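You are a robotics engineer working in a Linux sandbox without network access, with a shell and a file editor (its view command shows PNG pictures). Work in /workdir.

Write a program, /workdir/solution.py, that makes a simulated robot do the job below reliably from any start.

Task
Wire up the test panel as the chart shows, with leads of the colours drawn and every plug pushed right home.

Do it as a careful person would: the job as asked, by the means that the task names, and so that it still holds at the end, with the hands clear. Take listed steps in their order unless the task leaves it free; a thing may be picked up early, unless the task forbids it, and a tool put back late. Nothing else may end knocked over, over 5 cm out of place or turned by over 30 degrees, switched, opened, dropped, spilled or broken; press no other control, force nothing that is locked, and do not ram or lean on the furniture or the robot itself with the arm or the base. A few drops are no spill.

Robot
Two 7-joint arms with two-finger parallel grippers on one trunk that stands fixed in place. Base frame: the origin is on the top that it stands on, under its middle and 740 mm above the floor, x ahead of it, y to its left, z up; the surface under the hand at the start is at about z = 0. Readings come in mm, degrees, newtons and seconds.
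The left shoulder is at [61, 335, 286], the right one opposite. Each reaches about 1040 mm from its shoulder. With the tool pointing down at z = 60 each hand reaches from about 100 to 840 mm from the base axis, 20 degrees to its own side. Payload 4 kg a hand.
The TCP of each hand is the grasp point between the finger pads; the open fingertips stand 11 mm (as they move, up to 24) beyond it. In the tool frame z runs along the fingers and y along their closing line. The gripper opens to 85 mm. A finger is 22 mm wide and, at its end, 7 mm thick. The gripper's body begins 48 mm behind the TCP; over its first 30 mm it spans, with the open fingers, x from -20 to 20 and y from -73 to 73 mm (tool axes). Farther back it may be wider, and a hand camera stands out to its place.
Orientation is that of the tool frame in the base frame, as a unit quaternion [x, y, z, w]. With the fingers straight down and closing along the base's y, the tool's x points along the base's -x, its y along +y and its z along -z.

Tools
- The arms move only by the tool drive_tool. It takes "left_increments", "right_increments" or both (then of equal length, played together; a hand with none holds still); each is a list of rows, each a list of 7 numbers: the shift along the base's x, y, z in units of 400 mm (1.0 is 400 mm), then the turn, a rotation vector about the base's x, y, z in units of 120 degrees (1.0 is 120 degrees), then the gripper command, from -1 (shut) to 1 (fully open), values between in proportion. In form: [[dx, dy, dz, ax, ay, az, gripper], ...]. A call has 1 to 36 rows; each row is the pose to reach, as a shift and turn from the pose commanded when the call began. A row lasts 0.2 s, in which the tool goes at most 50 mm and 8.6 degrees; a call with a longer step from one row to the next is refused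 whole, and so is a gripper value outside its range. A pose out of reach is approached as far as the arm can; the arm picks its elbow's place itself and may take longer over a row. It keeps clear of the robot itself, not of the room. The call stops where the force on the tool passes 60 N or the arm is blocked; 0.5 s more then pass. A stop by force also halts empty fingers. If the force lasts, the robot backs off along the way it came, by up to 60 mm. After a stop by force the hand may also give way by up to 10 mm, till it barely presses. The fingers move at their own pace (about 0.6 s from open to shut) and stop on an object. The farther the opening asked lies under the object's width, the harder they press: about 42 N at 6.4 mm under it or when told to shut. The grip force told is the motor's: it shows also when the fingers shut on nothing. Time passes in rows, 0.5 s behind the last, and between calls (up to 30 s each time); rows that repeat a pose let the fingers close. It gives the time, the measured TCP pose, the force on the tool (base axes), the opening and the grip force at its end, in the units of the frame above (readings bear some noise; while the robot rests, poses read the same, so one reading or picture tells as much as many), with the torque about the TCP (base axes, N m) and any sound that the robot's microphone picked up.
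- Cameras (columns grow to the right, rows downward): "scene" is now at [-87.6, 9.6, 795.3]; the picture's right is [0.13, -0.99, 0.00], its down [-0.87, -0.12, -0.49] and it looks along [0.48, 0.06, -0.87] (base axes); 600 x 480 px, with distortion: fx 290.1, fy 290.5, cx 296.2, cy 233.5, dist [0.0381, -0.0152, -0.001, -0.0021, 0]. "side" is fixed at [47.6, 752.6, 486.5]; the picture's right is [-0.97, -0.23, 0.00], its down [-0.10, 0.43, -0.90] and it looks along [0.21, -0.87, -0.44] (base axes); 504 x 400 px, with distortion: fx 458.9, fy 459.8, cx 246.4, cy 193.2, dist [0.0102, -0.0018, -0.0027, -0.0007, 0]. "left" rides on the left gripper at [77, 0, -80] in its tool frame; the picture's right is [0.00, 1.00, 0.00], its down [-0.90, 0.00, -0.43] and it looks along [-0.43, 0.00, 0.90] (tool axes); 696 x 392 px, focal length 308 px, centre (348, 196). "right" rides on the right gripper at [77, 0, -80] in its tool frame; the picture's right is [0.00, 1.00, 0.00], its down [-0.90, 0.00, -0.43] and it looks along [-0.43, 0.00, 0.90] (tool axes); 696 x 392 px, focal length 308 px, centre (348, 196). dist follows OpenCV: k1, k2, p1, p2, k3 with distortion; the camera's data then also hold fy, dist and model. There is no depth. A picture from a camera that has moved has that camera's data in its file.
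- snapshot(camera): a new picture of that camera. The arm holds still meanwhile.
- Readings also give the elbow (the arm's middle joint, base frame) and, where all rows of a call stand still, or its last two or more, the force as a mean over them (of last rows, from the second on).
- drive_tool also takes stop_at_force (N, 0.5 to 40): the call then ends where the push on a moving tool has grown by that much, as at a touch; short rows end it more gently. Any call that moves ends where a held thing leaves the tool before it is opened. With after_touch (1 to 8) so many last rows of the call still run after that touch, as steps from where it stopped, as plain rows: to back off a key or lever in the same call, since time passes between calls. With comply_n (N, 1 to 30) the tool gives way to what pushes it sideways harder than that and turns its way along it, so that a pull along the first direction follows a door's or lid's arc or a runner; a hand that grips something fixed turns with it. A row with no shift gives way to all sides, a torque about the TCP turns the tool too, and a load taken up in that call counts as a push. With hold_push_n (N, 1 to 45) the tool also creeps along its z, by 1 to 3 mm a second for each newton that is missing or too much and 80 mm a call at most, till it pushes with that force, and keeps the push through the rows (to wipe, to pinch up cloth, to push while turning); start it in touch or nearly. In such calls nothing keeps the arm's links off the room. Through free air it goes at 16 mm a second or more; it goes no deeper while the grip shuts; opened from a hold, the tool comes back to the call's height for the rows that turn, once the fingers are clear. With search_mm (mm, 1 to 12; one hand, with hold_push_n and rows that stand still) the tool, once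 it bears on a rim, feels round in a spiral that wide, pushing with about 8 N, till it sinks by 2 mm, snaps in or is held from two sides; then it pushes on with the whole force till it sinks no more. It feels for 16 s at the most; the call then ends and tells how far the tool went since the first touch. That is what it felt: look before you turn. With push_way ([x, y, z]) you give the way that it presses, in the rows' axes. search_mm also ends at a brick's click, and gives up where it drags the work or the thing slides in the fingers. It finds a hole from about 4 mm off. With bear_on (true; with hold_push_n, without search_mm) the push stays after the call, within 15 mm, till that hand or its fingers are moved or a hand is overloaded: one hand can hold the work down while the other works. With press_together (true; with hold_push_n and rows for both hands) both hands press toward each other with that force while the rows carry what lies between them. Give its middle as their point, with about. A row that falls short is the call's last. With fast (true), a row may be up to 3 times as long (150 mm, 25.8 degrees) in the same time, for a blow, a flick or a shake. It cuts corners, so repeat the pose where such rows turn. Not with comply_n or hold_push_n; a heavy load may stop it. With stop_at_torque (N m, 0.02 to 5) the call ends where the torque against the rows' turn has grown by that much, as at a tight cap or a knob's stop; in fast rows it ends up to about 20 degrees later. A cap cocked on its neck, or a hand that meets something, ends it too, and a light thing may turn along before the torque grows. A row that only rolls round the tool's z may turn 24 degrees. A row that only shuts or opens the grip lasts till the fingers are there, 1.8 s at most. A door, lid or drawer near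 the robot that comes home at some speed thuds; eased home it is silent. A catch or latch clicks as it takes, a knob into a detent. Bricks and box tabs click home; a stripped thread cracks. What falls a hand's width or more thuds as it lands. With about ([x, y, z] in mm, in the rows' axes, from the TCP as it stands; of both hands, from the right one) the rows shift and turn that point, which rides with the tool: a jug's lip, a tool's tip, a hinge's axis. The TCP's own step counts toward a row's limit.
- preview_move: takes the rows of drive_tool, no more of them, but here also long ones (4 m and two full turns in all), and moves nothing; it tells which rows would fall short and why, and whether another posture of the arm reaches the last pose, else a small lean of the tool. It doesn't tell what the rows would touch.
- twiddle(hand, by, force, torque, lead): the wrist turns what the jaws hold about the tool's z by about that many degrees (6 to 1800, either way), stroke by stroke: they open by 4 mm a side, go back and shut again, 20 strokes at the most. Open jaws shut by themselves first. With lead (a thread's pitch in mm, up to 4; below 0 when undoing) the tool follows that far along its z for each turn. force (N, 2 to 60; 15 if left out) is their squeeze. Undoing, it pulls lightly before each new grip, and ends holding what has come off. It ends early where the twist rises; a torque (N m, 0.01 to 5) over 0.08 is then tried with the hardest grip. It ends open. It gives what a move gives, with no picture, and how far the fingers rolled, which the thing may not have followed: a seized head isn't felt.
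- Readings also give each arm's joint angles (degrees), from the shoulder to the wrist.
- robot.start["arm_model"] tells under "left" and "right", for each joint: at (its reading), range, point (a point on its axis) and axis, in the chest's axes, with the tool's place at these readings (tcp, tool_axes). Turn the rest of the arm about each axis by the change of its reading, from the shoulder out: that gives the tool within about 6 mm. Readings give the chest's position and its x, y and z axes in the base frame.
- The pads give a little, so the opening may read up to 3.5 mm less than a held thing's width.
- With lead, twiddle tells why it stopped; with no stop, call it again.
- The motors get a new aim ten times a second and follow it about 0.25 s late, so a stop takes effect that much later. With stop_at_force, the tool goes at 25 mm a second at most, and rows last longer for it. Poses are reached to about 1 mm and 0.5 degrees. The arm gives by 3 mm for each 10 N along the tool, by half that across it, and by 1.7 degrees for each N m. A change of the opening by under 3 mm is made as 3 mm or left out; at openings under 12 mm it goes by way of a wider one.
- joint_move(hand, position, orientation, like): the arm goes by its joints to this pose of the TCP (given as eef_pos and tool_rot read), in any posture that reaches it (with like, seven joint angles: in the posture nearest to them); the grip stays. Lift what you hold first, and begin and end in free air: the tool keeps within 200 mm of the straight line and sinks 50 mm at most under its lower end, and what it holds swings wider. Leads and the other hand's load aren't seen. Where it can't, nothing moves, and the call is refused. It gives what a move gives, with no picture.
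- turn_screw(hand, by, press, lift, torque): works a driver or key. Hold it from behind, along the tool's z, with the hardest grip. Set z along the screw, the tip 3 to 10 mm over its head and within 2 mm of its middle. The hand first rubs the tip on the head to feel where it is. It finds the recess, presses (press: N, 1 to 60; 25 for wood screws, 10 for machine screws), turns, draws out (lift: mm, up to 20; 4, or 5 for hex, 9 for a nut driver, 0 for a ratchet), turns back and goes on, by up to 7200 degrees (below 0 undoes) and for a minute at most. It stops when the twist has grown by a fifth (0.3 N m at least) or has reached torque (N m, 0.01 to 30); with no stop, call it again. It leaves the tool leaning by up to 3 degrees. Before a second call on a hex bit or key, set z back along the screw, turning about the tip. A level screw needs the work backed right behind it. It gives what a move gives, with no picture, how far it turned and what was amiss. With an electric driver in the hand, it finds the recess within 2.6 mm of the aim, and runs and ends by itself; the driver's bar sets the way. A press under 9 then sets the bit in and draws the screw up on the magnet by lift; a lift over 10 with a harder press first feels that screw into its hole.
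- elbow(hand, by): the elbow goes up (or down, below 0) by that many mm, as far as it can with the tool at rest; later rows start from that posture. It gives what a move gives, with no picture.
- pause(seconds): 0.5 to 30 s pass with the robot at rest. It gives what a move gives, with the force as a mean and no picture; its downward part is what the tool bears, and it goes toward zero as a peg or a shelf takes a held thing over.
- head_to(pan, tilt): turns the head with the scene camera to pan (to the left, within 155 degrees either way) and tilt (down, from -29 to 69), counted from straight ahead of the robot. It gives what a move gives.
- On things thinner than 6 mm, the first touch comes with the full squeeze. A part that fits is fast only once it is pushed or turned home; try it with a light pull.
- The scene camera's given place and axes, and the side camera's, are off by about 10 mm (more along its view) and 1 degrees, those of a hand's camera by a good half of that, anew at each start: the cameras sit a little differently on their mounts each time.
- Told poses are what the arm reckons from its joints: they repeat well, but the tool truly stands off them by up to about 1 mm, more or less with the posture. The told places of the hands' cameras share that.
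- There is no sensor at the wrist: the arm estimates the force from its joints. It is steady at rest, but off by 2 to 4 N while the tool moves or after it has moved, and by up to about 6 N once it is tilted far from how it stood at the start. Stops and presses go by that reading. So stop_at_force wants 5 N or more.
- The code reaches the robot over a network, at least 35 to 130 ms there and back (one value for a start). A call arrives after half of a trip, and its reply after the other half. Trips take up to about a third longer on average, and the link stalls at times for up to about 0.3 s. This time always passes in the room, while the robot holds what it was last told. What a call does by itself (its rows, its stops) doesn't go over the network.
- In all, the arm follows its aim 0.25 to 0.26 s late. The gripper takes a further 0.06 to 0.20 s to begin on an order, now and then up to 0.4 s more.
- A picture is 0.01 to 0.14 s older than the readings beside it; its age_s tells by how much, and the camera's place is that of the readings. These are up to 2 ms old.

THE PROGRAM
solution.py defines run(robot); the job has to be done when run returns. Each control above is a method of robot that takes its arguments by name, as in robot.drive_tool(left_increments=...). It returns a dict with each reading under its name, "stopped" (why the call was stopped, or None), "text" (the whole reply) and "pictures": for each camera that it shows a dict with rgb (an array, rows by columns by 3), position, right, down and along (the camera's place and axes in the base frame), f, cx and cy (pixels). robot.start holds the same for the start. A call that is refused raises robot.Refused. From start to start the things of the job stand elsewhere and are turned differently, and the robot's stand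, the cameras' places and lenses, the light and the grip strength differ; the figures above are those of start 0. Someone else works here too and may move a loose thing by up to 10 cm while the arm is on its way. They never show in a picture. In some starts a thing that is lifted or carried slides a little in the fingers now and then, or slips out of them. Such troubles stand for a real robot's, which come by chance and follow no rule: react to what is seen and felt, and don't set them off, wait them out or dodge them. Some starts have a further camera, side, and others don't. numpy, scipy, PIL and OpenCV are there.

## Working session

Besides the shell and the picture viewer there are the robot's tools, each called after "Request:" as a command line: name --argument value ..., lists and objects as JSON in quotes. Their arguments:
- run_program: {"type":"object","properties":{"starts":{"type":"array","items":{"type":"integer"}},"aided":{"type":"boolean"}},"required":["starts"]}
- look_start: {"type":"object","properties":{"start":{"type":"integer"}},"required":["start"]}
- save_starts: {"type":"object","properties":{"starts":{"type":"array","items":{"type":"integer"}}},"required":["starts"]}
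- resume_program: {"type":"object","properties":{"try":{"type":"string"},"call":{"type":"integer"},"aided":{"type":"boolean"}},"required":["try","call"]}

Start 0 reads:
t: 0.0
left_eef_pos: [349.4, 140.6, 375.1]
left_tool_rot: [-0.001, 1.0, 0.0, 0.0]
left_ft_force: [0.0, 0.0, 0.0]
left_ft_torque: [0.0, 0.0, 0.0]
left_width: 85.3
left_grip_force: 0.1
left_joint angles: [7.7, 5.7, -28.3, 88.7, 2.7, 86.2, 143.9]
left_elbow: [99.0, 331.0, 705.1]
right_eef_pos: [403.6, -219.4, 366.6]
right_tool_rot: [-0.001, 1.0, 0.0, 0.001]
right_ft_force: [0.0, 0.0, 0.0]
right_ft_torque: [0.0, 0.0, 0.0]
right_width: 85.3
right_grip_force: 0.1
right_joint angles: [-37.2, 19.1, -75.2, 87.1, 18.5, 87.9, 142.1]
right_elbow: [159.0, -418.0, 685.1]
chest position: [0.1, -0.1, 285.8]
chest axes: [[1.0, 0.0004, 0.0], [-0.0004, 1.0, 0.0], [0.0, 0.0, 1.0]]
head pan, tilt: [7.6, 60.8]
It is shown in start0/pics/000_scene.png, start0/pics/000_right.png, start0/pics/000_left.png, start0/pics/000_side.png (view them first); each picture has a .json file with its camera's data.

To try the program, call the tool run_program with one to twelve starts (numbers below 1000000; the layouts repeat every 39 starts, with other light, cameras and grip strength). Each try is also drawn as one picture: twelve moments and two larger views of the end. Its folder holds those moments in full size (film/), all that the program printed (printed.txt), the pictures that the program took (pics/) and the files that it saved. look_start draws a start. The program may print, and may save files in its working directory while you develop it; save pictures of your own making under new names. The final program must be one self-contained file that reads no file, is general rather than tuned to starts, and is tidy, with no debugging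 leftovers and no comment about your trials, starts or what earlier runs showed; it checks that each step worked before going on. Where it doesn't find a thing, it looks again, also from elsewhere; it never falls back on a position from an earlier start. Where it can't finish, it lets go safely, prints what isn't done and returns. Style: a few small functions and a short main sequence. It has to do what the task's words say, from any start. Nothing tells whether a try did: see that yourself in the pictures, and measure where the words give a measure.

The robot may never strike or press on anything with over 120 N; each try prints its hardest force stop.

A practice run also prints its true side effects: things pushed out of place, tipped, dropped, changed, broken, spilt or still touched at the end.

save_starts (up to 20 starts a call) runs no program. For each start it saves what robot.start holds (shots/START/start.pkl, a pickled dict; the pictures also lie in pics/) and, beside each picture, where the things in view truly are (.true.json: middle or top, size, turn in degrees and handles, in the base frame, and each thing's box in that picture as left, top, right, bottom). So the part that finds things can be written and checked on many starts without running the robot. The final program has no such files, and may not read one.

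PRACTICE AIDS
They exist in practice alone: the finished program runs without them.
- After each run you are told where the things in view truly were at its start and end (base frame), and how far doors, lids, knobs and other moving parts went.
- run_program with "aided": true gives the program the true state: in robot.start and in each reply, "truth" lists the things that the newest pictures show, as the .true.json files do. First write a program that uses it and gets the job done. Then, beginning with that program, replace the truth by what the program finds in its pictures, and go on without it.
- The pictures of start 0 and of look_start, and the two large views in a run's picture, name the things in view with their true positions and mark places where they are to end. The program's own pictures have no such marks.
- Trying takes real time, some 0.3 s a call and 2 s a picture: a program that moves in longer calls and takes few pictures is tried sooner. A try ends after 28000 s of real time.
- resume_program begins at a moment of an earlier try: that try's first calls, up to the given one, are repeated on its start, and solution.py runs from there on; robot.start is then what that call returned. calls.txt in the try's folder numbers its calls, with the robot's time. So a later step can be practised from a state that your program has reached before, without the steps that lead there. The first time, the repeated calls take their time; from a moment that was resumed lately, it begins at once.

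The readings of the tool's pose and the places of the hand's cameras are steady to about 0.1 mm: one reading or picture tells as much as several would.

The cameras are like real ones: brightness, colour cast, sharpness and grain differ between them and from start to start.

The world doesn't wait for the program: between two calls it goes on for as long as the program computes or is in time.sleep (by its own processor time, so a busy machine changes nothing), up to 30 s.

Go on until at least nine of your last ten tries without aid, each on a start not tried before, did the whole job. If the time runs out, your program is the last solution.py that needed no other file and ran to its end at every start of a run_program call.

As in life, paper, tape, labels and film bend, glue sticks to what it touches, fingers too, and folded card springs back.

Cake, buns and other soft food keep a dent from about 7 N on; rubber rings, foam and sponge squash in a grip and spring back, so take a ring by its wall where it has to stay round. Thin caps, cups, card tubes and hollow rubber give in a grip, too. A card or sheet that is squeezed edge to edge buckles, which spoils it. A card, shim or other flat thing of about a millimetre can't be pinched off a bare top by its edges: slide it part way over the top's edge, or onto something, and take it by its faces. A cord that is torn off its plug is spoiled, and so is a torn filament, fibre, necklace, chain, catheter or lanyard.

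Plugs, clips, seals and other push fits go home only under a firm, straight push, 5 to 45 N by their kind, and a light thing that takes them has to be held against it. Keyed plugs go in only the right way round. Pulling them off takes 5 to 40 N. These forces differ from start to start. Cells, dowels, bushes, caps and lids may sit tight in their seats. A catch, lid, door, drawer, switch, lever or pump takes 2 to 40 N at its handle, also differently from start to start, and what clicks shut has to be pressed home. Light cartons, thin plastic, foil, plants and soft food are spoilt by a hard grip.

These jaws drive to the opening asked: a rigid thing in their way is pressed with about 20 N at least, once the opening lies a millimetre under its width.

```bash
cd /workdir && ls -laR . | head -50 && cat start0/pics/*.json; nproc; free -g; python3 -V; pip list 2>/dev/null
```

```text
.:
total 16
drwxr-xr-x  4 agent agent 4096 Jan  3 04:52 .
drwxr-xr-x 22 root  root  4096 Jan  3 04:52 ..
drwxr-xr-x  2 agent agent 4096 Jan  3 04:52 pics
drwxr-xr-x  3 agent agent 4096 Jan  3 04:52 start0

./pics:
total 8
drwxr-xr-x 2 agent agent 4096 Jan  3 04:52 .
drwxr-xr-x 4 agent agent 4096 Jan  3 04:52 ..

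./start0:
total 12
drwxr-xr-x 3 agent agent 4096 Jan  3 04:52 .
drwxr-xr-x 4 agent agent 4096 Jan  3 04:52 ..
drwxr-xr-x 2 agent agent 4096 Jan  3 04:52 pics

./start0/pics:
total 1488
drwxr-xr-x 2 agent agent   4096 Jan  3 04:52 .
drwxr-xr-x 3 agent agent   4096 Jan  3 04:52 ..
-rw-r--r-- 1 agent agent    193 Jan  1  1970 000_left.json
-rw-r--r-- 1 agent agent 389015 Jan  1  1970 000_left.png
-rw-r--r-- 1 agent agent    193 Jan  1  1970 000_right.json
-rw-r--r-- 1 agent agent 361423 Jan  1  1970 000_right.png
-rw-r--r-- 1 agent agent    271 Jan  1  1970 000_scene.json
-rw-r--r-- 1 agent agent 437055 Jan  1  1970 000_scene.png
-rw-r--r-- 1 agent agent    275 Jan  1  1970 000_side.json
-rw-r--r-- 1 agent agent 306823 Jan  1  1970 000_side.png
{"position": [272.3, 140.6, 455.0], "right": [-0.0003, 1.0, -0.0023], "down": [0.9024, 0.0013, 0.4309], "along": [0.4309, -0.002, -0.9024], "f": 307.9, "cx": 348.0, "cy": 196.0, "age_s": 0.094}{"position": [326.1, -219.7, 444.9], "right": [-0.0005, 1.0, -0.001], "down": [0.9022, 0.0009, 0.4314], "along": [0.4314, -0.0006, -0.9022], "f": 307.9, "cx": 348.0, "cy": 196.0, "age_s": 0.11}{"position": [-87.6, 9.6, 795.3], "right": [0.132, -0.9913, 0.0], "down": [-0.8651, -0.1152, -0.4882], "along": [0.4839, 0.0644, -0.8727], "f": 290.1, "cx": 296.2, "cy": 233.5, "fy": 290.5, "dist": [0.0381, -0.0152, -0.001, -0.0021, 0], "model": "radial", "age_s": 0.119}{"position": [47.6, 752.6, 486.5], "right": [-0.9721, -0.2346, 0.0], "down": [-0.1035, 0.4288, -0.8975], "along": [0.2105, -0.8724, -0.4411], "f": 458.9, "cx": 246.4, "cy": 193.2, "fy": 459.8, "dist": [0.0102, -0.0018, -0.0027, -0.0007, 0], "model": "radial", "age_s": 0.092}2
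               total        used        free      shared  buff/cache   available
Mem:               3           0           3           0           0           3
Swap:              0           0           0
Python 3.13.15
```

View /workdir/start0/pics/000_scene.png

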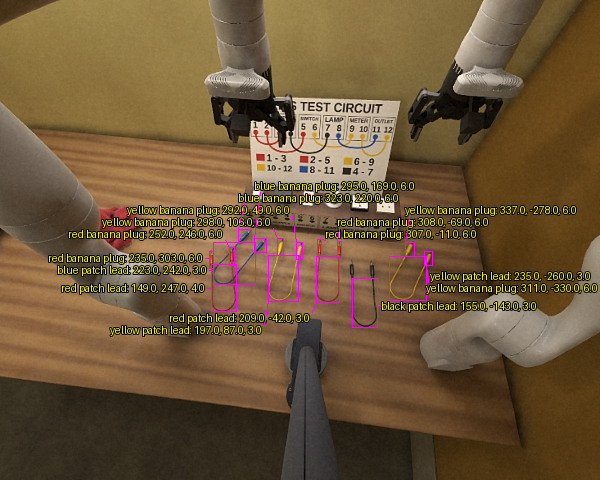

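View /workdir/start0/pics/000_right.png

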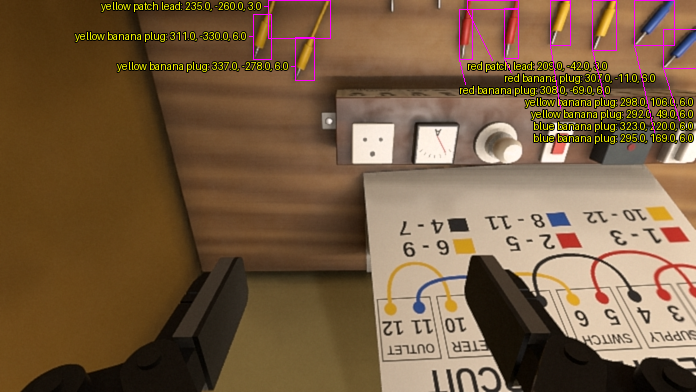

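View /workdir/start0/pics/000_left.png

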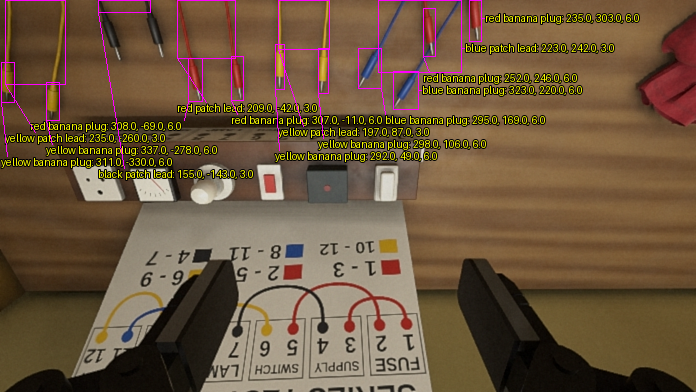

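View /workdir/start0/pics/000_side.png

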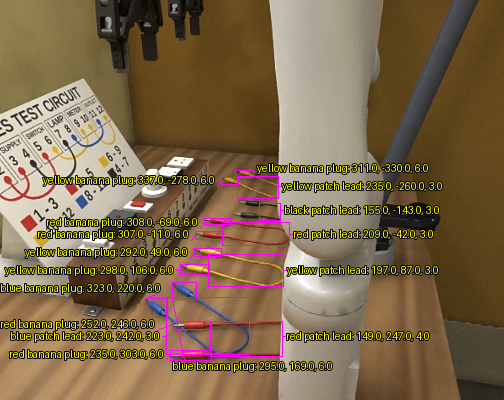

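Request:
save_starts --starts '[0,1,2,3,4,5,6,7,8,9,10,11,12,13,14,15,16,17,18,19]'

```text
shots/0: start.pkl, pics/000_scene.true.json, pics/000_right.true.json, pics/000_left.true.json, pics/000_side.true.json
shots/1: start.pkl, pics/000_scene.true.json, pics/000_right.true.json, pics/000_left.true.json, pics/000_side.true.json
shots/2: start.pkl, pics/000_scene.true.json, pics/000_right.true.json, pics/000_left.true.json, pics/000_side.true.json
shots/3: start.pkl, pics/000_scene.true.json, pics/000_right.true.json, pics/000_left.true.json, pics/000_side.true.json
shots/4: start.pkl, pics/000_scene.true.json, pics/000_right.true.json, pics/000_left.true.json, pics/000_side.true.json
shots/5: start.pkl, pics/000_scene.true.json, pics/000_right.true.json, pics/000_left.true.json, pics/000_side.true.json
shots/6: start.pkl, pics/000_scene.true.json, pics/000_right.true.json, pics/000_left.true.json, pics/000_side.true.json
shots/7: start.pkl, pics/000_scene.true.json, pics/000_right.true.json, pics/000_left.true.json, pics/000_side.true.json
shots/8: start.pkl, pics/000_scene.true.json, pics/000_right.true.json, pics/000_left.true.json, pics/000_side.true.json
shots/9: start.pkl, pics/000_scene.true.json, pics/000_right.true.json, pics/000_left.true.json, pics/000_side.true.json
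shots/10: start.pkl, pics/000_scene.true.json, pics/000_right.true.json, pics/000_left.true.json, pics/000_side.true.json
shots/11: start.pkl, pics/000_scene.true.json, pics/000_right.true.json, pics/000_left.true.json, pics/000_side.true.json
shots/12: start.pkl, pics/000_scene.true.json, pics/000_right.true.json, pics/000_left.true.json, pics/000_side.true.json
shots/13: start.pkl, pics/000_scene.true.json, pics/000_right.true.json, pics/000_left.true.json, pics/000_side.true.json
shots/14: start.pkl, pics/000_scene.true.json, pics/000_right.true.json, pics/000_left.true.json, pics/000_side.true.json
shots/15: start.pkl, pics/000_scene.true.json, pics/000_right.true.json, pics/000_left.true.json, pics/000_side.true.json
shots/16: start.pkl, pics/000_scene.true.json, pics/000_right.true.json, pics/000_left.true.json, pics/000_side.true.json
shots/17: start.pkl, pics/000_scene.true.json, pics/000_right.true.json, pics/000_left.true.json, pics/000_side.true.json
shots/18: start.pkl, pics/000_scene.true.json, pics/000_right.true.json, pics/000_left.true.json, pics/000_side.true.json
shots/19: start.pkl, pics/000_scene.true.json, pics/000_right.true.json, pics/000_left.true.json, pics/000_side.true.json
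```

```bash
cd /workdir; ls -R shots | head -40; cat shots/0/pics/*scene*.true.json; python3 -c "import cv2,scipy,numpy,PIL;print(cv2.__version__,scipy.__version__,numpy.__version__,PIL.__version__)"; python3 -c "import torch"; python3 -c "import sklearn"; python3 -c "import matplotlib"; which gcc g++; fc-list | head
```

```text
shots:
0
1
10
11
12
13
14
15
16
17
18
19
2
3
4
5
6
7
8
9

shots/0:
pics
start.pkl

shots/0/pics:
000_left.json
000_left.png
000_left.true.json
000_right.json
000_right.png
000_right.true.json
000_scene.json
000_scene.png
000_scene.true.json
000_side.json
000_side.png
000_side.true.json

{"time_s": 0.0, "things": [{"name": "red patch lead", "centre": [149.0, 247.0, 4.0], "corners": [[94.0, 254.0, 2.0], [108.0, 211.0, 3.0], [227.0, 239.0, 7.0], [210.0, 295.0, 6.0]], "top_z": 7.0, "box": [211, 264, 236, 311]}, {"name": "red banana plug", "centre": [235.0, 303.0, 6.0], "size": [12.0, 12.0, 56.0], "yaw": -73.0, "tilt": 90, "foot_top_z": [0.0, 12.0], "box": [209, 251, 213, 268]}, {"name": "red banana plug", "centre": [252.0, 246.0, 6.0], "size": [12.0, 12.0, 56.0], "yaw": -75.0, "tilt": 90, "foot_top_z": [0.0, 13.0], "box": [229, 247, 234, 265]}, {"name": "red patch lead", "centre": [209.0, -42.0, 3.0], "corners": [[158.0, -20.0, 2.0], [160.0, -65.0, 2.0], [282.0, -69.0, 6.0], [281.0, -11.0, 6.0]], "top_z": 6.0, "box": [316, 256, 339, 302]}, {"name": "red banana plug", "centre": [307.0, -11.0, 6.0], "size": [12.0, 12.0, 56.0], "yaw": -89.0, "tilt": 90, "foot_top_z": [0.0, 12.0], "box": [317, 239, 321, 256]}, {"name": "red banana plug", "centre": [308.0, -69.0, 6.0], "size": [12.0, 12.0, 56.0], "yaw": -89.0, "tilt": 90, "foot_top_z": [0.0, 12.0], "box": [337, 241, 341, 258]}, {"name": "yellow patch lead", "centre": [235.0, -260.0, 3.0], "corners": [[180.0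, -258.0, 2.0], [287.0, -318.0, 6.0], [313.0, -266.0, 6.0], [201.0, -218.0, 2.0]], "top_z": 6.0, "box": [389, 256, 426, 300]}, {"name": "yellow banana plug", "centre": [337.0, -278.0, 6.0], "size": [12.0, 12.0, 56.0], "yaw": -116.0, "tilt": 90, "foot_top_z": [0.0, 12.0], "box": [405, 242, 414, 256]}, {"name": "yellow banana plug", "centre": [311.0, -330.0, 6.0], "size": [12.0, 12.0, 56.0], "yaw": -116.0, "tilt": 90, "foot_top_z": [0.0, 12.0], "box": [424, 251, 432, 265]}, {"name": "yellow patch lead", "centre": [197.0, 87.0, 3.0], "corners": [[145.0, 70.0, 2.0], [266.0, 51.0, 6.0], [272.0, 109.0, 6.0], [150.0, 115.0, 2.0]], "top_z": 6.0, "box": [268, 255, 298, 301]}, {"name": "yellow banana plug", "centre": [298.0, 106.0, 6.0], "size": [12.0, 12.0, 56.0], "yaw": -96.0, "tilt": 90, "foot_top_z": [0.0, 12.0], "box": [277, 238, 283, 255]}, {"name": "yellow banana plug", "centre": [292.0, 49.0, 6.0], "size": [12.0, 12.0, 56.0], "yaw": -96.0, "tilt": 90, "foot_top_z": [0.0, 12.0], "box": [296, 242, 302, 259]}, {"name": "blue patch lead", "centre": [223.0, 242.0, 3.0], "corners": [[167.0, 245.0, 2.0], [272.0, 181.0, 6.0], [301.0, 233.0, 6.0], [186.0, 284.0, 2.0]], "top_z": 6.0, "box": [213, 242, 255, 284]}, {"name": "blue banana plug", "centre": [323.0, 220.0, 6.0], "size": [12.0, 12.0, 56.0], "yaw": -120.0, "tilt": 90, "foot_top_z": [0.0, 12.0], "box": [238, 229, 251, 242]}, {"name": "blue banana plug", "centre": [295.0, 169.0, 6.0], "size": [12.0, 12.0, 56.0], "yaw": -119.0, "tilt": 90, "foot_top_z": [0.0, 12.0], "box": [254, 238, 266, 252]}, {"name": "black patch lead", "centre": [155.0, -143.0, 3.0], "corners": [[102.0, -126.0, 2.0], [107.0, -169.0, 2.0], [230.0, -167.0, 6.0], [226.0, -109.0, 6.0]], "top_z": 6.0, "box": [352, 278, 377, 327]}]}4.12.0 1.16.1 2.3.5 12.3.0Traceback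 (most recent call last):
  File "<string>", line 1, in <module>
    import torch
ModuleNotFoundError: No module named 'torch'
Traceback (most recent call last):
  File "<string>", line 1, in <module>
    import sklearn
ModuleNotFoundError: No module named 'sklearn'
Traceback (most recent call last):
  File "<string>", line 1, in <module>
    import matplotlib
ModuleNotFoundError: No module named 'matplotlib'
which: no gcc in (/usr/local/sbin:/usr/local/bin:/usr/sbin:/usr/bin:/sbin:/bin)
which: no g++ in (/usr/local/sbin:/usr/local/bin:/usr/sbin:/usr/bin:/sbin:/bin)
bash: fc-list: command not found
```

Request:
save_starts --starts '[20,21,22,23,24,25,26,27,28,29,30,31,32,33,34,35,36,37,38,39]'

```text
shots/20: start.pkl, pics/000_scene.true.json, pics/000_right.true.json, pics/000_left.true.json, pics/000_side.true.json
shots/21: start.pkl, pics/000_scene.true.json, pics/000_right.true.json, pics/000_left.true.json, pics/000_side.true.json
shots/22: start.pkl, pics/000_scene.true.json, pics/000_right.true.json, pics/000_left.true.json, pics/000_side.true.json
shots/23: start.pkl, pics/000_scene.true.json, pics/000_right.true.json, pics/000_left.true.json, pics/000_side.true.json
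shots/24: start.pkl, pics/000_scene.true.json, pics/000_right.true.json, pics/000_left.true.json, pics/000_side.true.json
shots/25: start.pkl, pics/000_scene.true.json, pics/000_right.true.json, pics/000_left.true.json, pics/000_side.true.json
shots/26: start.pkl, pics/000_scene.true.json, pics/000_right.true.json, pics/000_left.true.json, pics/000_side.true.json
shots/27: start.pkl, pics/000_scene.true.json, pics/000_right.true.json, pics/000_left.true.json, pics/000_side.true.json
shots/28: start.pkl, pics/000_scene.true.json, pics/000_right.true.json, pics/000_left.true.json, pics/000_side.true.json
shots/29: start.pkl, pics/000_scene.true.json, pics/000_right.true.json, pics/000_left.true.json, pics/000_side.true.json
shots/30: start.pkl, pics/000_scene.true.json, pics/000_right.true.json, pics/000_left.true.json, pics/000_side.true.json
shots/31: start.pkl, pics/000_scene.true.json, pics/000_right.true.json, pics/000_left.true.json, pics/000_side.true.json
shots/32: start.pkl, pics/000_scene.true.json, pics/000_right.true.json, pics/000_left.true.json, pics/000_side.true.json
shots/33: start.pkl, pics/000_scene.true.json, pics/000_right.true.json, pics/000_left.true.json, pics/000_side.true.json
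shots/34: start.pkl, pics/000_scene.true.json, pics/000_right.true.json, pics/000_left.true.json, pics/000_side.true.json
shots/35: start.pkl, pics/000_scene.true.json, pics/000_right.true.json, pics/000_left.true.json, pics/000_side.true.json
shots/36: start.pkl, pics/000_scene.true.json, pics/000_right.true.json, pics/000_left.true.json, pics/000_side.true.json
shots/37: start.pkl, pics/000_scene.true.json, pics/000_right.true.json, pics/000_left.true.json, pics/000_side.true.json
shots/38: start.pkl, pics/000_scene.true.json, pics/000_right.true.json, pics/000_left.true.json, pics/000_side.true.json
shots/39: start.pkl, pics/000_scene.true.json, pics/000_right.true.json, pics/000_left.true.json, pics/000_side.true.json
```

```bash
cd /workdir && mkdir -p v && cat > mont.py <<'E'
import cv2,numpy as np,sys
def mont(ims,n,out):
    h=max(i.shape[0] for i in ims);w=max(i.shape[1] for i in ims)
    r=(len(ims)+n-1)//n
    M=np.zeros((r*h,n*w,3),np.uint8)
    for k,i in enumerate(ims):
        if i.ndim==2:i=np.dstack([i]*3)
        M[k//n*h:k//n*h+i.shape[0],k%n*w:k%n*w+i.shape[1]]=i
    cv2.imwrite(out,M)
E
python3 -c "
from mont import *
import pickle
for b in range(2):
  mont([cv2.resize(cv2.imread(f'shots/{s}/pics/000_scene.png')[40:380,100:520],None,fx=1.5,fy=1.5,interpolation=cv2.INTER_CUBIC) for s in range(b*9,b*9+9)],3,f'v/m{b}.png')
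d=pickle.load(open('shots/0/start.pkl','rb'))
for k,v in d.items():
  if k!='pictures':print(k,v)
print({k:(v if k!='rgb' else v.shape) for k,v in d['pictures']['scene'].items()})
"
```

```text
stopped None
text t: 0.0
left_eef_pos: [349.4, 140.6, 375.1]
left_tool_rot: [-0.001, 1.0, 0.0, 0.0]
left_ft_force: [0.0, 0.0, 0.0]
left_ft_torque: [0.0, 0.0, 0.0]
left_width: 85.3
left_grip_force: 0.1
left_joint angles: [7.7, 5.7, -28.3, 88.7, 2.7, 86.2, 143.9]
left_elbow: [99.0, 331.0, 705.1]
right_eef_pos: [403.6, -219.4, 366.6]
right_tool_rot: [-0.001, 1.0, 0.0, 0.001]
right_ft_force: [0.0, 0.0, 0.0]
right_ft_torque: [0.0, 0.0, 0.0]
right_width: 85.3
right_grip_force: 0.1
right_joint angles: [-37.2, 19.1, -75.2, 87.1, 18.5, 87.9, 142.1]
right_elbow: [159.0, -418.0, 685.1]
chest position: [0.1, -0.1, 285.8]
chest axes: [[1.0, 0.0004, 0.0], [-0.0004, 1.0, 0.0], [0.0, 0.0, 1.0]]
head pan, tilt: [7.6, 60.8]
t 0.0
left_eef_pos [349.4, 140.6, 375.1]
left_tool_rot [-0.001, 1.0, 0.0, 0.0]
left_ft_force [0.0, 0.0, 0.0]
left_ft_torque [0.0, 0.0, 0.0]
left_width 85.3
left_grip_force 0.1
left_joint angles [7.7, 5.7, -28.3, 88.7, 2.7, 86.2, 143.9]
left_elbow [99.0, 331.0, 705.1]
right_eef_pos [403.6, -219.4, 366.6]
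right_tool_rot [-0.001, 1.0, 0.0, 0.001]
right_ft_force [0.0, 0.0, 0.0]
right_ft_torque [0.0, 0.0, 0.0]
right_width 85.3
right_grip_force 0.1
right_joint angles [-37.2, 19.1, -75.2, 87.1, 18.5, 87.9, 142.1]
right_elbow [159.0, -418.0, 685.1]
chest position [0.1, -0.1, 285.8]
chest axes [[1.0, 0.0004, 0.0], [-0.0004, 1.0, 0.0], [0.0, 0.0, 1.0]]
head pan, tilt [7.6, 60.8]
arm_model {'left': {'at': [7.73, 5.75, -28.29, 88.67, 2.71, 86.24, 143.87], 'range': [[-175.0, 175.0], [-126.0, 126.0], [-175.0, 175.0], [2.0, 145.0], [-175.0, 175.0], [-117.0, 117.0], [-175.0, 175.0]], 'point': [[60.0, 330.0, -128.3], [60.7, 335.3, 0.0], [82.5, 338.8, 209.4], [99.6, 330.8, 419.0], [264.0, 203.2, 405.7], [349.3, 140.8, 398.8], [349.2, 140.5, 231.4]], 'axis': [[0.0, 0.0, -1.0], [0.1346, 0.9909, 0.0], [0.0992, -0.0135, 0.995], [0.5858, 0.8091, -0.0475], [0.8065, -0.5877, -0.065], [0.5889, 0.8082, -0.0003], [0.0002, -0.0005, -1.0]], 'slides': [False, False, False, False, False, False, False], 'tcp': [349.2, 140.5, 89.3], 'tool_axes': [[-1.0, -0.0009, -0.0002], [-0.0009, 1.0, -0.0005], [0.0002, -0.0005, -1.0]]}, 'right': {'at': [-37.15, 19.14, -75.21, 87.11, 18.51, 87.88, 142.14], 'range': [[-175.0, 175.0], [-126.0, 126.0], [-175.0, 175.0], [2.0, 145.0], [-175.0, 175.0], [-117.0, 117.0], [-175.0, 175.0]], 'point': [[60.0, -330.0, -128.3], [56.8, -334.3, 0.0], [107.9, -381.0, 198.8], [159.2, -417.9, 399.6], [319.9, -285.1, 394.1], [403.3, -219.9, 390.3], [403.3, -219.6, 222.8]], 'axis': [[0.0, 0.0, 1.0], [0.6039, 0.797, 0.0], [-0.2614, 0.198, -0.9447], [-0.5738, 0.7551, 0.3171], [-0.7883, -0.6142, 0.036], [-0.6146, 0.7889, -0.0002], [-0.001, -0.0005, 1.0]], 'slides': [False, False, False, False, False, False, False], 'tcp': [403.5, -219.6, 80.8], 'tool_axes': [[-1.0, -0.001, -0.001], [-0.001,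 1.0, 0.0005], [0.001, 0.0005, -1.0]]}}
{'position': array([-87.6,   9.6, 795.3]), 'right': array([ 0.132 , -0.9913,  0.    ]), 'down': array([-0.8651, -0.1152, -0.4882]), 'along': array([ 0.4839,  0.0644, -0.8727]), 'f': 290.1, 'cx': 296.2, 'cy': 233.5, 'fy': 290.5, 'dist': array([ 0.0381, -0.0152, -0.001 , -0.0021,  0.    ]), 'model': 'radial', 'age_s': 0.119, 'rgb': (480, 600, 3)}
```

View /workdir/v/m0.png

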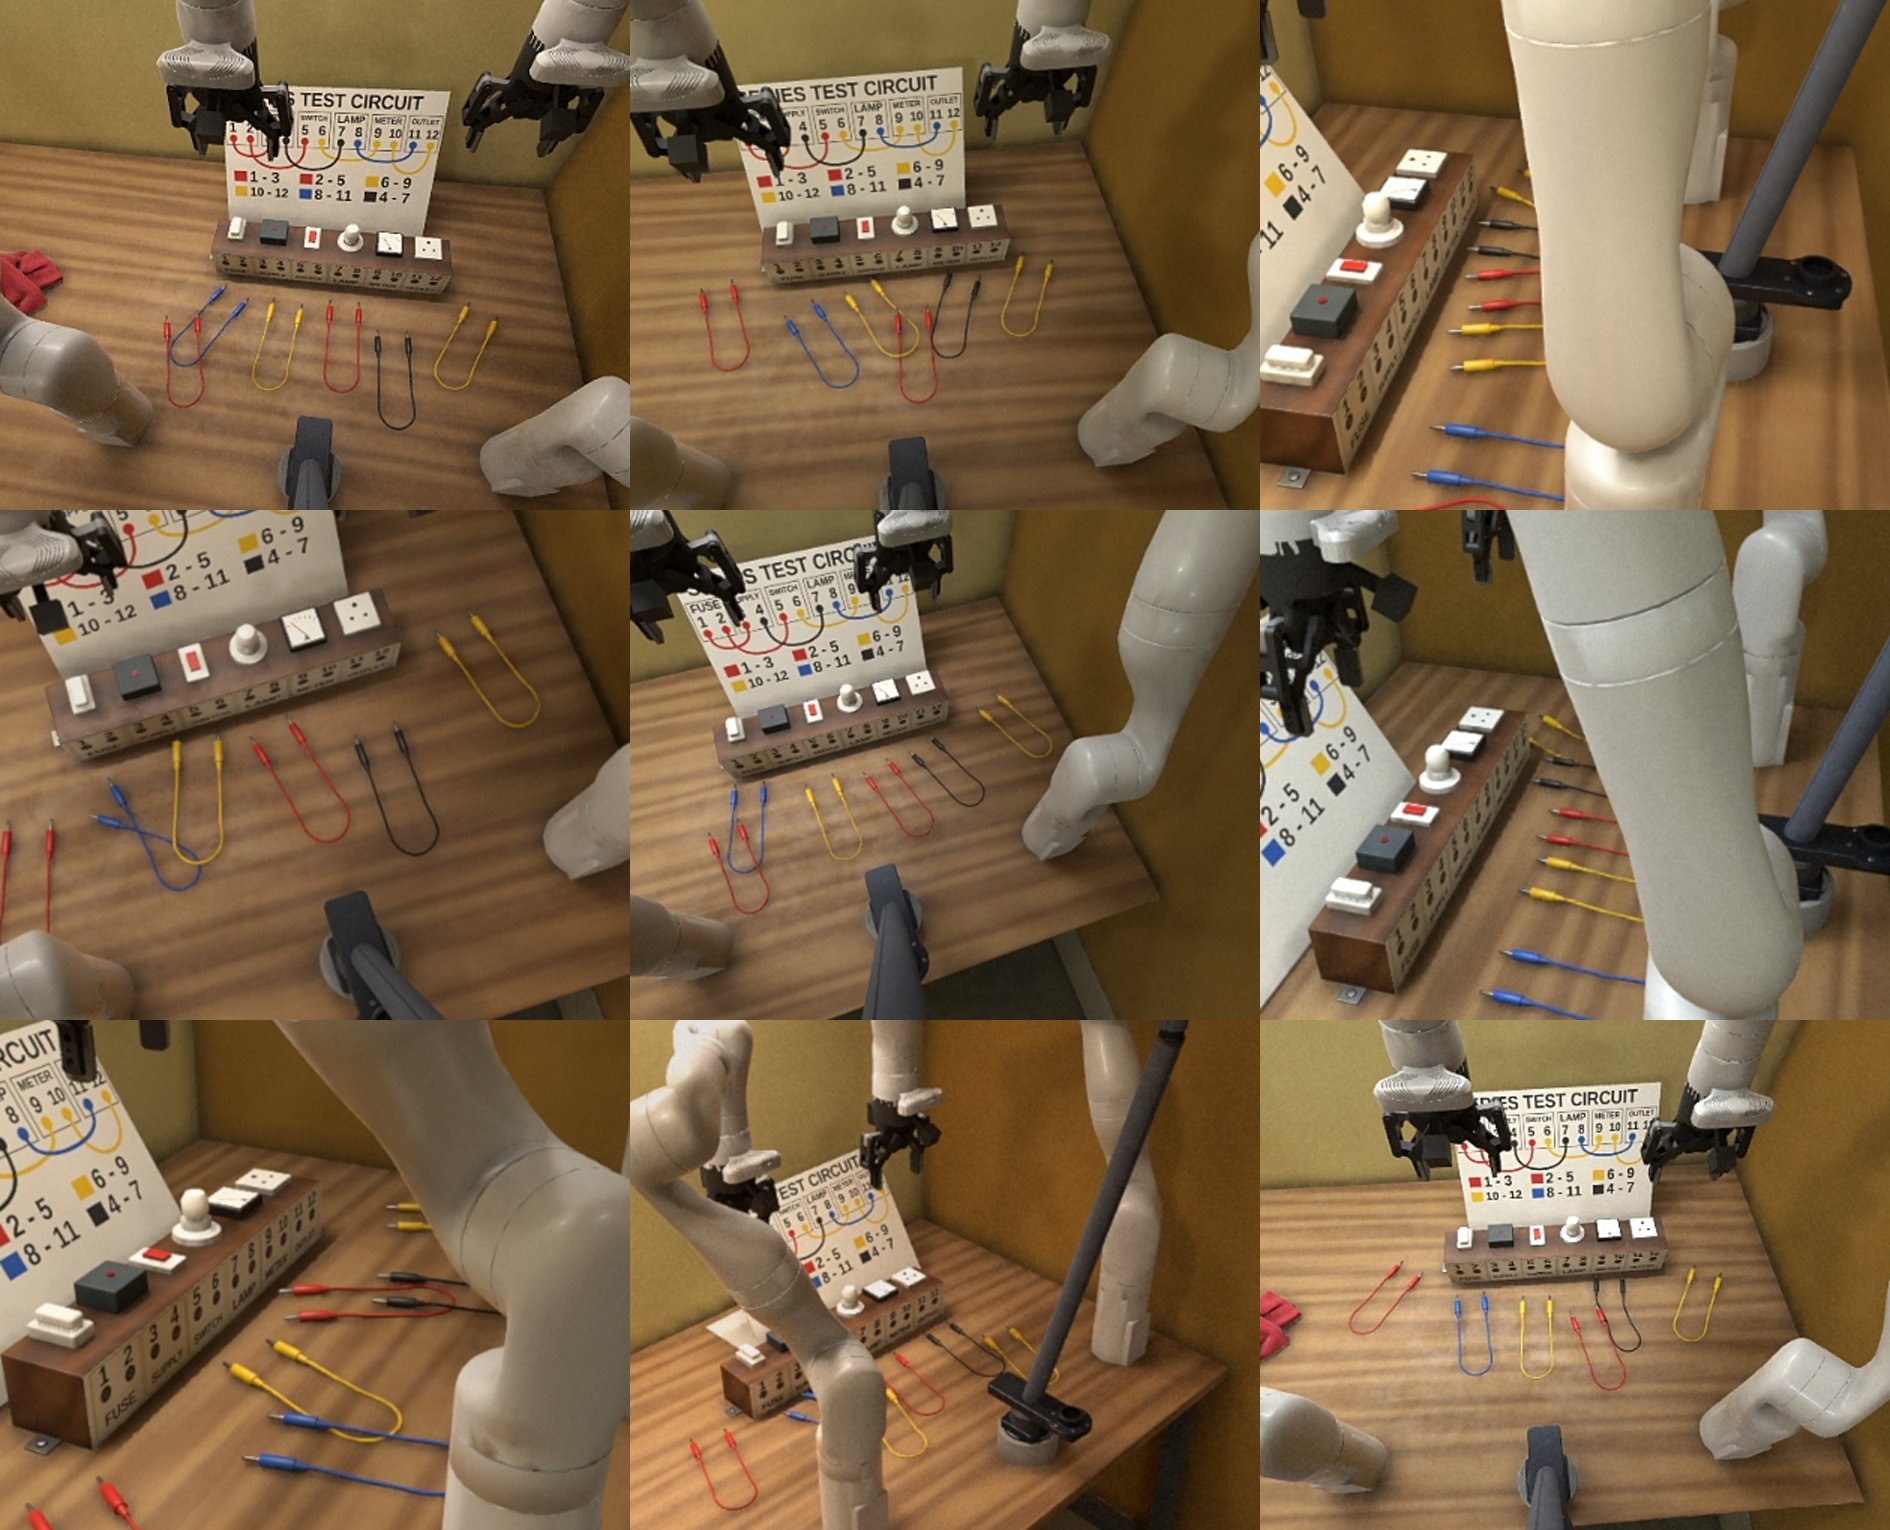

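```bash
cd /workdir && python3 -c "
from mont import *
import pickle,json,glob
for b in range(2):
  mont([cv2.resize(cv2.imread(f'shots/{s}/pics/000_left.png')[::-1,::-1],None,fx=.7,fy=.7,interpolation=cv2.INTER_AREA) for s in range(b*20,b*20+20)],4,f'v/m{b}.png')
names=set()
for s in range(40):
  d=pickle.load(open(f'shots/{s}/start.pkl','rb'))
  print(s,d['left_eef_pos'],d['right_eef_pos'],d['chest position'],d.get('head pan, tilt'),{k:(v['rgb'].shape[:2],v['f'],np.round(v['position']).tolist()) for k,v in d['pictures'].items()})
  for f in glob.glob(f'shots/{s}/pics/*.true.json'):
    for t in json.load(open(f))['things']:names.add(t['name'])
print(names)
"
```

```text
0 [349.4, 140.6, 375.1] [403.6, -219.4, 366.6] [0.1, -0.1, 285.8] [7.6, 60.8] {'scene': ((480, 600), 290.1, [-88.0, 10.0, 795.0]), 'right': ((392, 696), 307.9, [326.0, -220.0, 445.0]), 'left': ((392, 696), 307.9, [272.0, 141.0, 455.0]), 'side': ((400, 504), 458.9, [48.0, 753.0, 486.0])}
1 [339.1, 163.1, 399.7] [410.7, -206.4, 357.6] [-0.0, -0.0, 285.7] [-6.5, 60.6] {'scene': ((480, 600), 312.9, [-87.0, -8.0, 796.0]), 'right': ((392, 696), 307.9, [333.0, -207.0, 436.0]), 'left': ((392, 696), 307.9, [263.0, 163.0, 480.0]), 'side': ((400, 504), 550.0, [262.0, 941.0, 1002.0])}
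2 [354.6, 125.5, 373.4] [403.7, -221.3, 384.5] [-0.2, 0.2, 285.7] None {'scene': ((480, 600), 592.5, [47.0, 746.0, 632.0]), 'right': ((392, 696), 307.9, [326.0, -221.0, 463.0]), 'left': ((392, 696), 307.9, [278.0, 126.0, 453.0]), 'side': ((400, 504), 550.0, [454.0, 1274.0, 1162.0])}
3 [417.8, 191.3, 331.3] [433.0, -154.5, 321.6] [-0.1, 0.0, 286.0] None {'scene': ((480, 600), 530.5, [-38.0, 82.0, 1061.0]), 'right': ((392, 696), 307.9, [356.0, -155.0, 400.0]), 'left': ((392, 696), 307.9, [341.0, 192.0, 411.0]), 'side': ((400, 504), 478.3, [40.0, 898.0, 354.0])}
4 [356.9, 119.1, 395.3] [429.1, -165.5, 298.3] [0.1, 0.0, 285.7] [-18.1, 67.8] {'scene': ((480, 600), 272.9, [-100.0, -20.0, 787.0]), 'right': ((392, 696), 307.9, [352.0, -166.0, 376.0]), 'left': ((392, 696), 307.9, [280.0, 120.0, 475.0]), 'side': ((400, 504), 405.4, [-163.0, 325.0, 907.0])}
5 [426.8, 170.3, 303.7] [405.7, -218.2, 294.2] [0.2, 0.1, 286.0] None {'scene': ((480, 600), 535.0, [68.0, 729.0, 643.0]), 'right': ((392, 696), 307.9, [328.0, -218.0, 372.0]), 'left': ((392, 696), 307.9, [350.0, 171.0, 384.0]), 'side': ((400, 504), 550.0, [-410.0, 914.0, 1377.0])}
6 [397.1, 234.0, 330.1] [365.1, -89.9, 366.2] [-0.1, -0.0, 285.8] None {'scene': ((480, 600), 652.5, [-14.0, 806.0, 497.0]), 'right': ((392, 696), 307.9, [288.0, -90.0, 445.0]), 'left': ((392, 696), 307.9, [320.0, 234.0, 410.0]), 'side': ((400, 504), 550.0, [-188.0, 1388.0, 973.0])}
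7 [366.4, 278.0, 349.5] [371.5, -57.8, 349.8] [-0.1, 0.0, 285.7] None {'scene': ((480, 600), 652.5, [-752.0, 991.0, 1096.0]), 'right': ((392, 696), 307.9, [294.0, -58.0, 428.0]), 'left': ((392, 696), 307.9, [290.0, 278.0, 430.0]), 'side': ((400, 504), 550.0, [-186.0, 72.0, 1335.0])}
8 [366.2, 87.2, 376.7] [389.9, -244.1, 317.9] [0.1, -0.0, 285.8] [-4.5, 61.2] {'scene': ((480, 600), 275.7, [-88.0, -6.0, 795.0]), 'right': ((392, 696), 307.9, [313.0, -244.0, 396.0]), 'left': ((392, 696), 307.9, [290.0, 87.0, 457.0]), 'side': ((400, 504), 439.2, [141.0, 726.0, 639.0])}
9 [352.7, 131.3, 374.5] [430.9, -160.5, 325.9] [-0.0, 0.0, 285.5] [10.0, 64.2] {'scene': ((480, 600), 269.1, [-93.0, 12.0, 791.0]), 'right': ((392, 696), 307.9, [354.0, -161.0, 404.0]), 'left': ((392, 696), 307.9, [276.0, 131.0, 455.0]), 'side': ((400, 504), 447.0, [-34.0, -132.0, 1006.0])}
10 [345.7, 148.8, 397.9] [362.9, -97.1, 389.0] [0.2, -0.2, 285.8] None {'scene': ((480, 600), 652.5, [-320.0, 1304.0, 1102.0]), 'right': ((392, 696), 307.9, [286.0, -98.0, 467.0]), 'left': ((392, 696), 307.9, [269.0, 149.0, 478.0]), 'side': ((400, 504), 550.0, [0.0, -96.0, 1067.0])}
11 [319.3, 198.6, 400.6] [438.3, -139.1, 350.6] [0.1, 0.1, 285.8] [7.4, 60.3] {'scene': ((480, 600), 275.0, [-87.0, 10.0, 796.0]), 'right': ((392, 696), 307.9, [361.0, -139.0, 429.0]), 'left': ((392, 696), 307.9, [241.0, 199.0, 480.0]), 'side': ((400, 504), 550.0, [-172.0, -20.0, 1359.0])}
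12 [443.0, 124.1, 296.8] [353.4, -294.5, 395.9] [-0.1, 0.1, 285.7] [-18.4, 62.5] {'scene': ((480, 600), 277.2, [-93.0, -22.0, 793.0]), 'right': ((392, 696), 307.9, [276.0, -295.0, 474.0]), 'left': ((392, 696), 307.9, [366.0, 124.0, 377.0]), 'side': ((400, 504), 416.5, [444.0, 672.0, 689.0])}
13 [435.7, 146.5, 298.7] [401.5, -224.8, 331.1] [0.1, -0.1, 285.8] [1.3, 65.5] {'scene': ((480, 600), 254.9, [-94.0, 2.0, 790.0]), 'right': ((392, 696), 307.9, [324.0, -224.0, 410.0]), 'left': ((392, 696), 307.9, [359.0, 147.0, 379.0]), 'side': ((400, 504), 430.3, [225.0, 758.0, 614.0])}
14 [453.8, 299.1, 310.2] [367.2, -81.6, 381.5] [0.1, -0.0, 285.7] None {'scene': ((480, 600), 652.5, [43.0, 794.0, 498.0]), 'right': ((392, 696), 307.9, [290.0, -82.0, 460.0]), 'left': ((392, 696), 307.9, [377.0, 299.0, 390.0]), 'side': ((400, 504), 550.0, [328.0, 1372.0, 1075.0])}
15 [454.1, 72.8, 397.5] [342.9, -305.7, 393.2] [-0.1, -0.2, 285.9] None {'scene': ((480, 600), 515.5, [23.0, -72.0, 1028.0]), 'right': ((392, 696), 307.9, [266.0, -306.0, 472.0]), 'left': ((392, 696), 307.9, [377.0, 73.0, 477.0]), 'side': ((400, 504), 418.0, [378.0, 627.0, 671.0])}
16 [466.3, 279.2, 322.8] [362.5, -100.3, 374.5] [0.0, 0.1, 285.8] [-3.8, 68.8] {'scene': ((480, 600), 242.5, [-99.0, -4.0, 786.0]), 'right': ((392, 696), 307.9, [285.0, -100.0, 453.0]), 'left': ((392, 696), 307.9, [390.0, 279.0, 403.0]), 'side': ((400, 504), 550.0, [-22.0, 460.0, 946.0])}
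17 [416.9, 194.3, 350.5] [430.0, -163.6, 314.3] [0.0, 0.0, 285.6] None {'scene': ((480, 600), 525.4, [79.0, -151.0, 1003.0]), 'right': ((392, 696), 307.9, [353.0, -164.0, 393.0]), 'left': ((392, 696), 307.9, [340.0, 195.0, 431.0]), 'side': ((400, 504), 550.0, [165.0, 1056.0, 790.0])}
18 [381.0, 257.4, 386.8] [455.4, -65.6, 363.8] [0.0, -0.0, 285.9] None {'scene': ((480, 600), 484.8, [-181.0, -296.0, 820.0]), 'right': ((392, 696), 307.9, [378.0, -66.0, 442.0]), 'left': ((392, 696), 307.9, [304.0, 258.0, 467.0]), 'side': ((400, 504), 550.0, [-70.0, 64.0, 1358.0])}
19 [436.3, 145.7, 317.0] [396.4, -233.5, 300.6] [-0.0, 0.1, 285.8] [-10.9, 61.5] {'scene': ((480, 600), 291.0, [-89.0, -14.0, 794.0]), 'right': ((392, 696), 307.9, [319.0, -234.0, 379.0]), 'left': ((392, 696), 307.9, [360.0, 146.0, 397.0]), 'side': ((400, 504), 452.5, [94.0, 760.0, 472.0])}
20 [481.7, 250.9, 312.7] [433.4, -153.6, 315.7] [-0.1, 0.1, 285.9] [12.1, 68.8] {'scene': ((480, 600), 296.1, [-100.0, 13.0, 786.0]), 'right': ((392, 696), 307.9, [356.0, -154.0, 394.0]), 'left': ((392, 696), 307.9, [405.0, 251.0, 393.0]), 'side': ((400, 504), 474.3, [114.0, 891.0, 350.0])}
21 [424.4, 176.3, 325.9] [406.3, -215.3, 296.3] [-0.0, -0.0, 285.9] [-1.6, 60.0] {'scene': ((480, 600), 240.6, [-86.0, -2.0, 796.0]), 'right': ((392, 696), 307.9, [329.0, -216.0, 375.0]), 'left': ((392, 696), 307.9, [348.0, 176.0, 406.0]), 'side': ((400, 504), 550.0, [190.0, 998.0, 956.0])}
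22 [543.1, 12.6, 324.0] [490.5, -390.8, 330.3] [0.1, -0.1, 286.0] None {'scene': ((480, 600), 652.5, [-200.0, 869.0, 1403.0]), 'right': ((392, 696), 307.9, [413.0, -391.0, 408.0]), 'left': ((392, 696), 307.9, [467.0, 13.0, 404.0]), 'side': ((400, 504), 402.3, [33.0, 73.0, 1015.0])}
23 [440.1, 133.4, 321.8] [417.5, -193.0, 327.2] [0.0, 0.0, 285.9] [-2.6, 61.3] {'scene': ((480, 600), 258.8, [-88.0, -3.0, 795.0]), 'right': ((392, 696), 307.9, [340.0, -193.0, 405.0]), 'left': ((392, 696), 307.9, [364.0, 134.0, 402.0]), 'side': ((400, 504), 439.4, [33.0, 93.0, 1044.0])}
24 [416.0, 197.2, 377.9] [496.8, -220.3, 298.5] [0.0, 0.1, 285.9] None {'scene': ((480, 600), 484.3, [-185.0, 392.0, 896.0]), 'right': ((392, 696), 307.9, [419.0, -220.0, 377.0]), 'left': ((392, 696), 307.9, [339.0, 197.0, 458.0]), 'side': ((400, 504), 434.7, [-48.0, -247.0, 1022.0])}
25 [409.8, 208.9, 318.6] [452.8, -77.9, 374.5] [-0.0, 0.0, 285.7] None {'scene': ((480, 600), 583.5, [92.0, 847.0, 363.0]), 'right': ((392, 696), 307.9, [375.0, -78.0, 453.0]), 'left': ((392, 696), 307.9, [333.0, 209.0, 398.0]), 'side': ((400, 504), 550.0, [315.0, 829.0, 1092.0])}
26 [458.1, 293.4, 360.4] [362.5, -99.8, 346.6] [-0.0, -0.2, 285.5] None {'scene': ((480, 600), 552.5, [-7.0, 832.0, 452.0]), 'right': ((392, 696), 307.9, [285.0, -100.0, 425.0]), 'left': ((392, 696), 307.9, [382.0, 293.0, 440.0]), 'side': ((400, 504), 445.3, [95.0, 184.0, 1030.0])}
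27 [367.8, 78.2, 394.0] [477.2, -260.0, 341.9] [-0.2, -0.2, 285.8] None {'scene': ((480, 600), 555.9, [22.0, -104.0, 985.0]), 'right': ((392, 696), 307.9, [400.0, -260.0, 420.0]), 'left': ((392, 696), 307.9, [291.0, 79.0, 474.0]), 'side': ((400, 504), 550.0, [423.0, 1241.0, 1090.0])}
28 [450.6, 88.8, 315.6] [479.6, -255.8, 323.9] [-0.0, 0.1, 285.7] [10.6, 65.0] {'scene': ((480, 600), 276.0, [-94.0, 12.0, 790.0]), 'right': ((392, 696), 307.9, [402.0, -256.0, 402.0]), 'left': ((392, 696), 307.9, [374.0, 89.0, 396.0]), 'side': ((400, 504), 478.9, [74.0, 772.0, 348.0])}
29 [451.7, 85.8, 329.6] [384.6, -252.7, 361.9] [0.1, -0.0, 285.8] [-14.6, 63.5] {'scene': ((480, 600), 241.1, [-93.0, -18.0, 792.0]), 'right': ((392, 696), 307.9, [308.0, -253.0, 440.0]), 'left': ((392, 696), 307.9, [375.0, 86.0, 410.0]), 'side': ((400, 504), 484.8, [59.0, 728.0, 392.0])}
30 [538.8, 70.6, 296.8] [466.0, -431.3, 305.1] [0.0, -0.1, 285.8] None {'scene': ((480, 600), 640.5, [-224.0, 637.0, 1170.0]), 'right': ((392, 696), 307.9, [389.0, -431.0, 383.0]), 'left': ((392, 696), 307.9, [462.0, 71.0, 377.0]), 'side': ((400, 504), 463.5, [-84.0, -60.0, 1069.0])}
31 [370.6, 67.6, 396.8] [408.1, -212.1, 372.1] [-0.2, -0.1, 285.8] None {'scene': ((480, 600), 608.4, [45.0, -234.0, 997.0]), 'right': ((392, 696), 307.9, [331.0, -212.0, 450.0]), 'left': ((392, 696), 307.9, [294.0, 68.0, 477.0]), 'side': ((400, 504), 400.2, [283.0, 564.0, 804.0])}
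32 [420.0, 186.0, 313.7] [409.9, -209.2, 376.5] [0.1, 0.2, 285.9] [1.2, 60.4] {'scene': ((480, 600), 310.7, [-86.0, 2.0, 796.0]), 'right': ((392, 696), 307.9, [333.0, -209.0, 454.0]), 'left': ((392, 696), 307.9, [343.0, 187.0, 393.0]), 'side': ((400, 504), 550.0, [84.0, 652.0, 653.0])}
33 [414.7, 199.0, 348.8] [445.9, -112.1, 325.7] [-0.1, -0.1, 285.7] [12.7, 63.0] {'scene': ((480, 600), 260.7, [-92.0, 15.0, 792.0]), 'right': ((392, 696), 307.9, [369.0, -112.0, 404.0]), 'left': ((392, 696), 307.9, [338.0, 199.0, 429.0]), 'side': ((400, 504), 507.0, [122.0, 852.0, 345.0])}
34 [350.8, 136.3, 401.7] [493.5, -226.9, 314.6] [0.1, -0.1, 285.9] [0.5, 63.9] {'scene': ((480, 600), 266.4, [-91.0, 1.0, 791.0]), 'right': ((392, 696), 307.9, [416.0, -227.0, 393.0]), 'left': ((392, 696), 307.9, [274.0, 137.0, 482.0]), 'side': ((400, 504), 493.8, [284.0, 585.0, 836.0])}
35 [483.9, 247.1, 314.8] [442.0, -126.8, 342.5] [-0.0, 0.1, 285.6] [-5.9, 67.8] {'scene': ((480, 600), 259.2, [-97.0, -6.0, 787.0]), 'right': ((392, 696), 307.9, [365.0, -127.0, 421.0]), 'left': ((392, 696), 307.9, [407.0, 248.0, 395.0]), 'side': ((400, 504), 447.2, [38.0, 770.0, 417.0])}
36 [353.3, 130.0, 395.3] [426.0, -173.1, 300.8] [0.0, -0.0, 285.7] None {'scene': ((480, 600), 522.6, [70.0, 680.0, 771.0]), 'right': ((392, 696), 307.9, [349.0, -173.0, 379.0]), 'left': ((392, 696), 307.9, [277.0, 130.0, 475.0]), 'side': ((400, 504), 550.0, [-103.0, 1236.0, 1244.0])}
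37 [401.3, 225.7, 305.7] [453.8, -78.0, 295.2] [0.0, 0.1, 285.8] None {'scene': ((480, 600), 577.9, [-206.0, -305.0, 819.0]), 'right': ((392, 696), 307.9, [376.0, -78.0, 374.0]), 'left': ((392, 696), 307.9, [325.0, 226.0, 385.0]), 'side': ((400, 504), 550.0, [-113.0, 1205.0, 412.0])}
38 [443.3, 315.4, 371.4] [366.8, -81.8, 354.8] [0.0, 0.1, 285.7] [1.2, 61.3] {'scene': ((480, 600), 259.9, [-88.0, 2.0, 795.0]), 'right': ((392, 696), 307.9, [289.0, -82.0, 433.0]), 'left': ((392, 696), 307.9, [366.0, 316.0, 451.0]), 'side': ((400, 504), 432.6, [4.0, -63.0, 1025.0])}
39 [436.0, 146.5, 357.2] [404.1, -219.3, 345.0] [0.2, 0.0, 285.8] None {'scene': ((480, 600), 525.9, [13.0, -150.0, 1005.0]), 'right': ((392, 696), 307.9, [327.0, -220.0, 423.0]), 'left': ((392, 696), 307.9, [360.0, 147.0, 437.0]), 'side': ((400, 504), 422.6, [282.0, 661.0, 697.0])}
{'red banana plug', 'yellow banana plug', 'red patch lead', 'blue banana plug', 'blue patch lead', 'yellow patch lead', 'black patch lead'}
```

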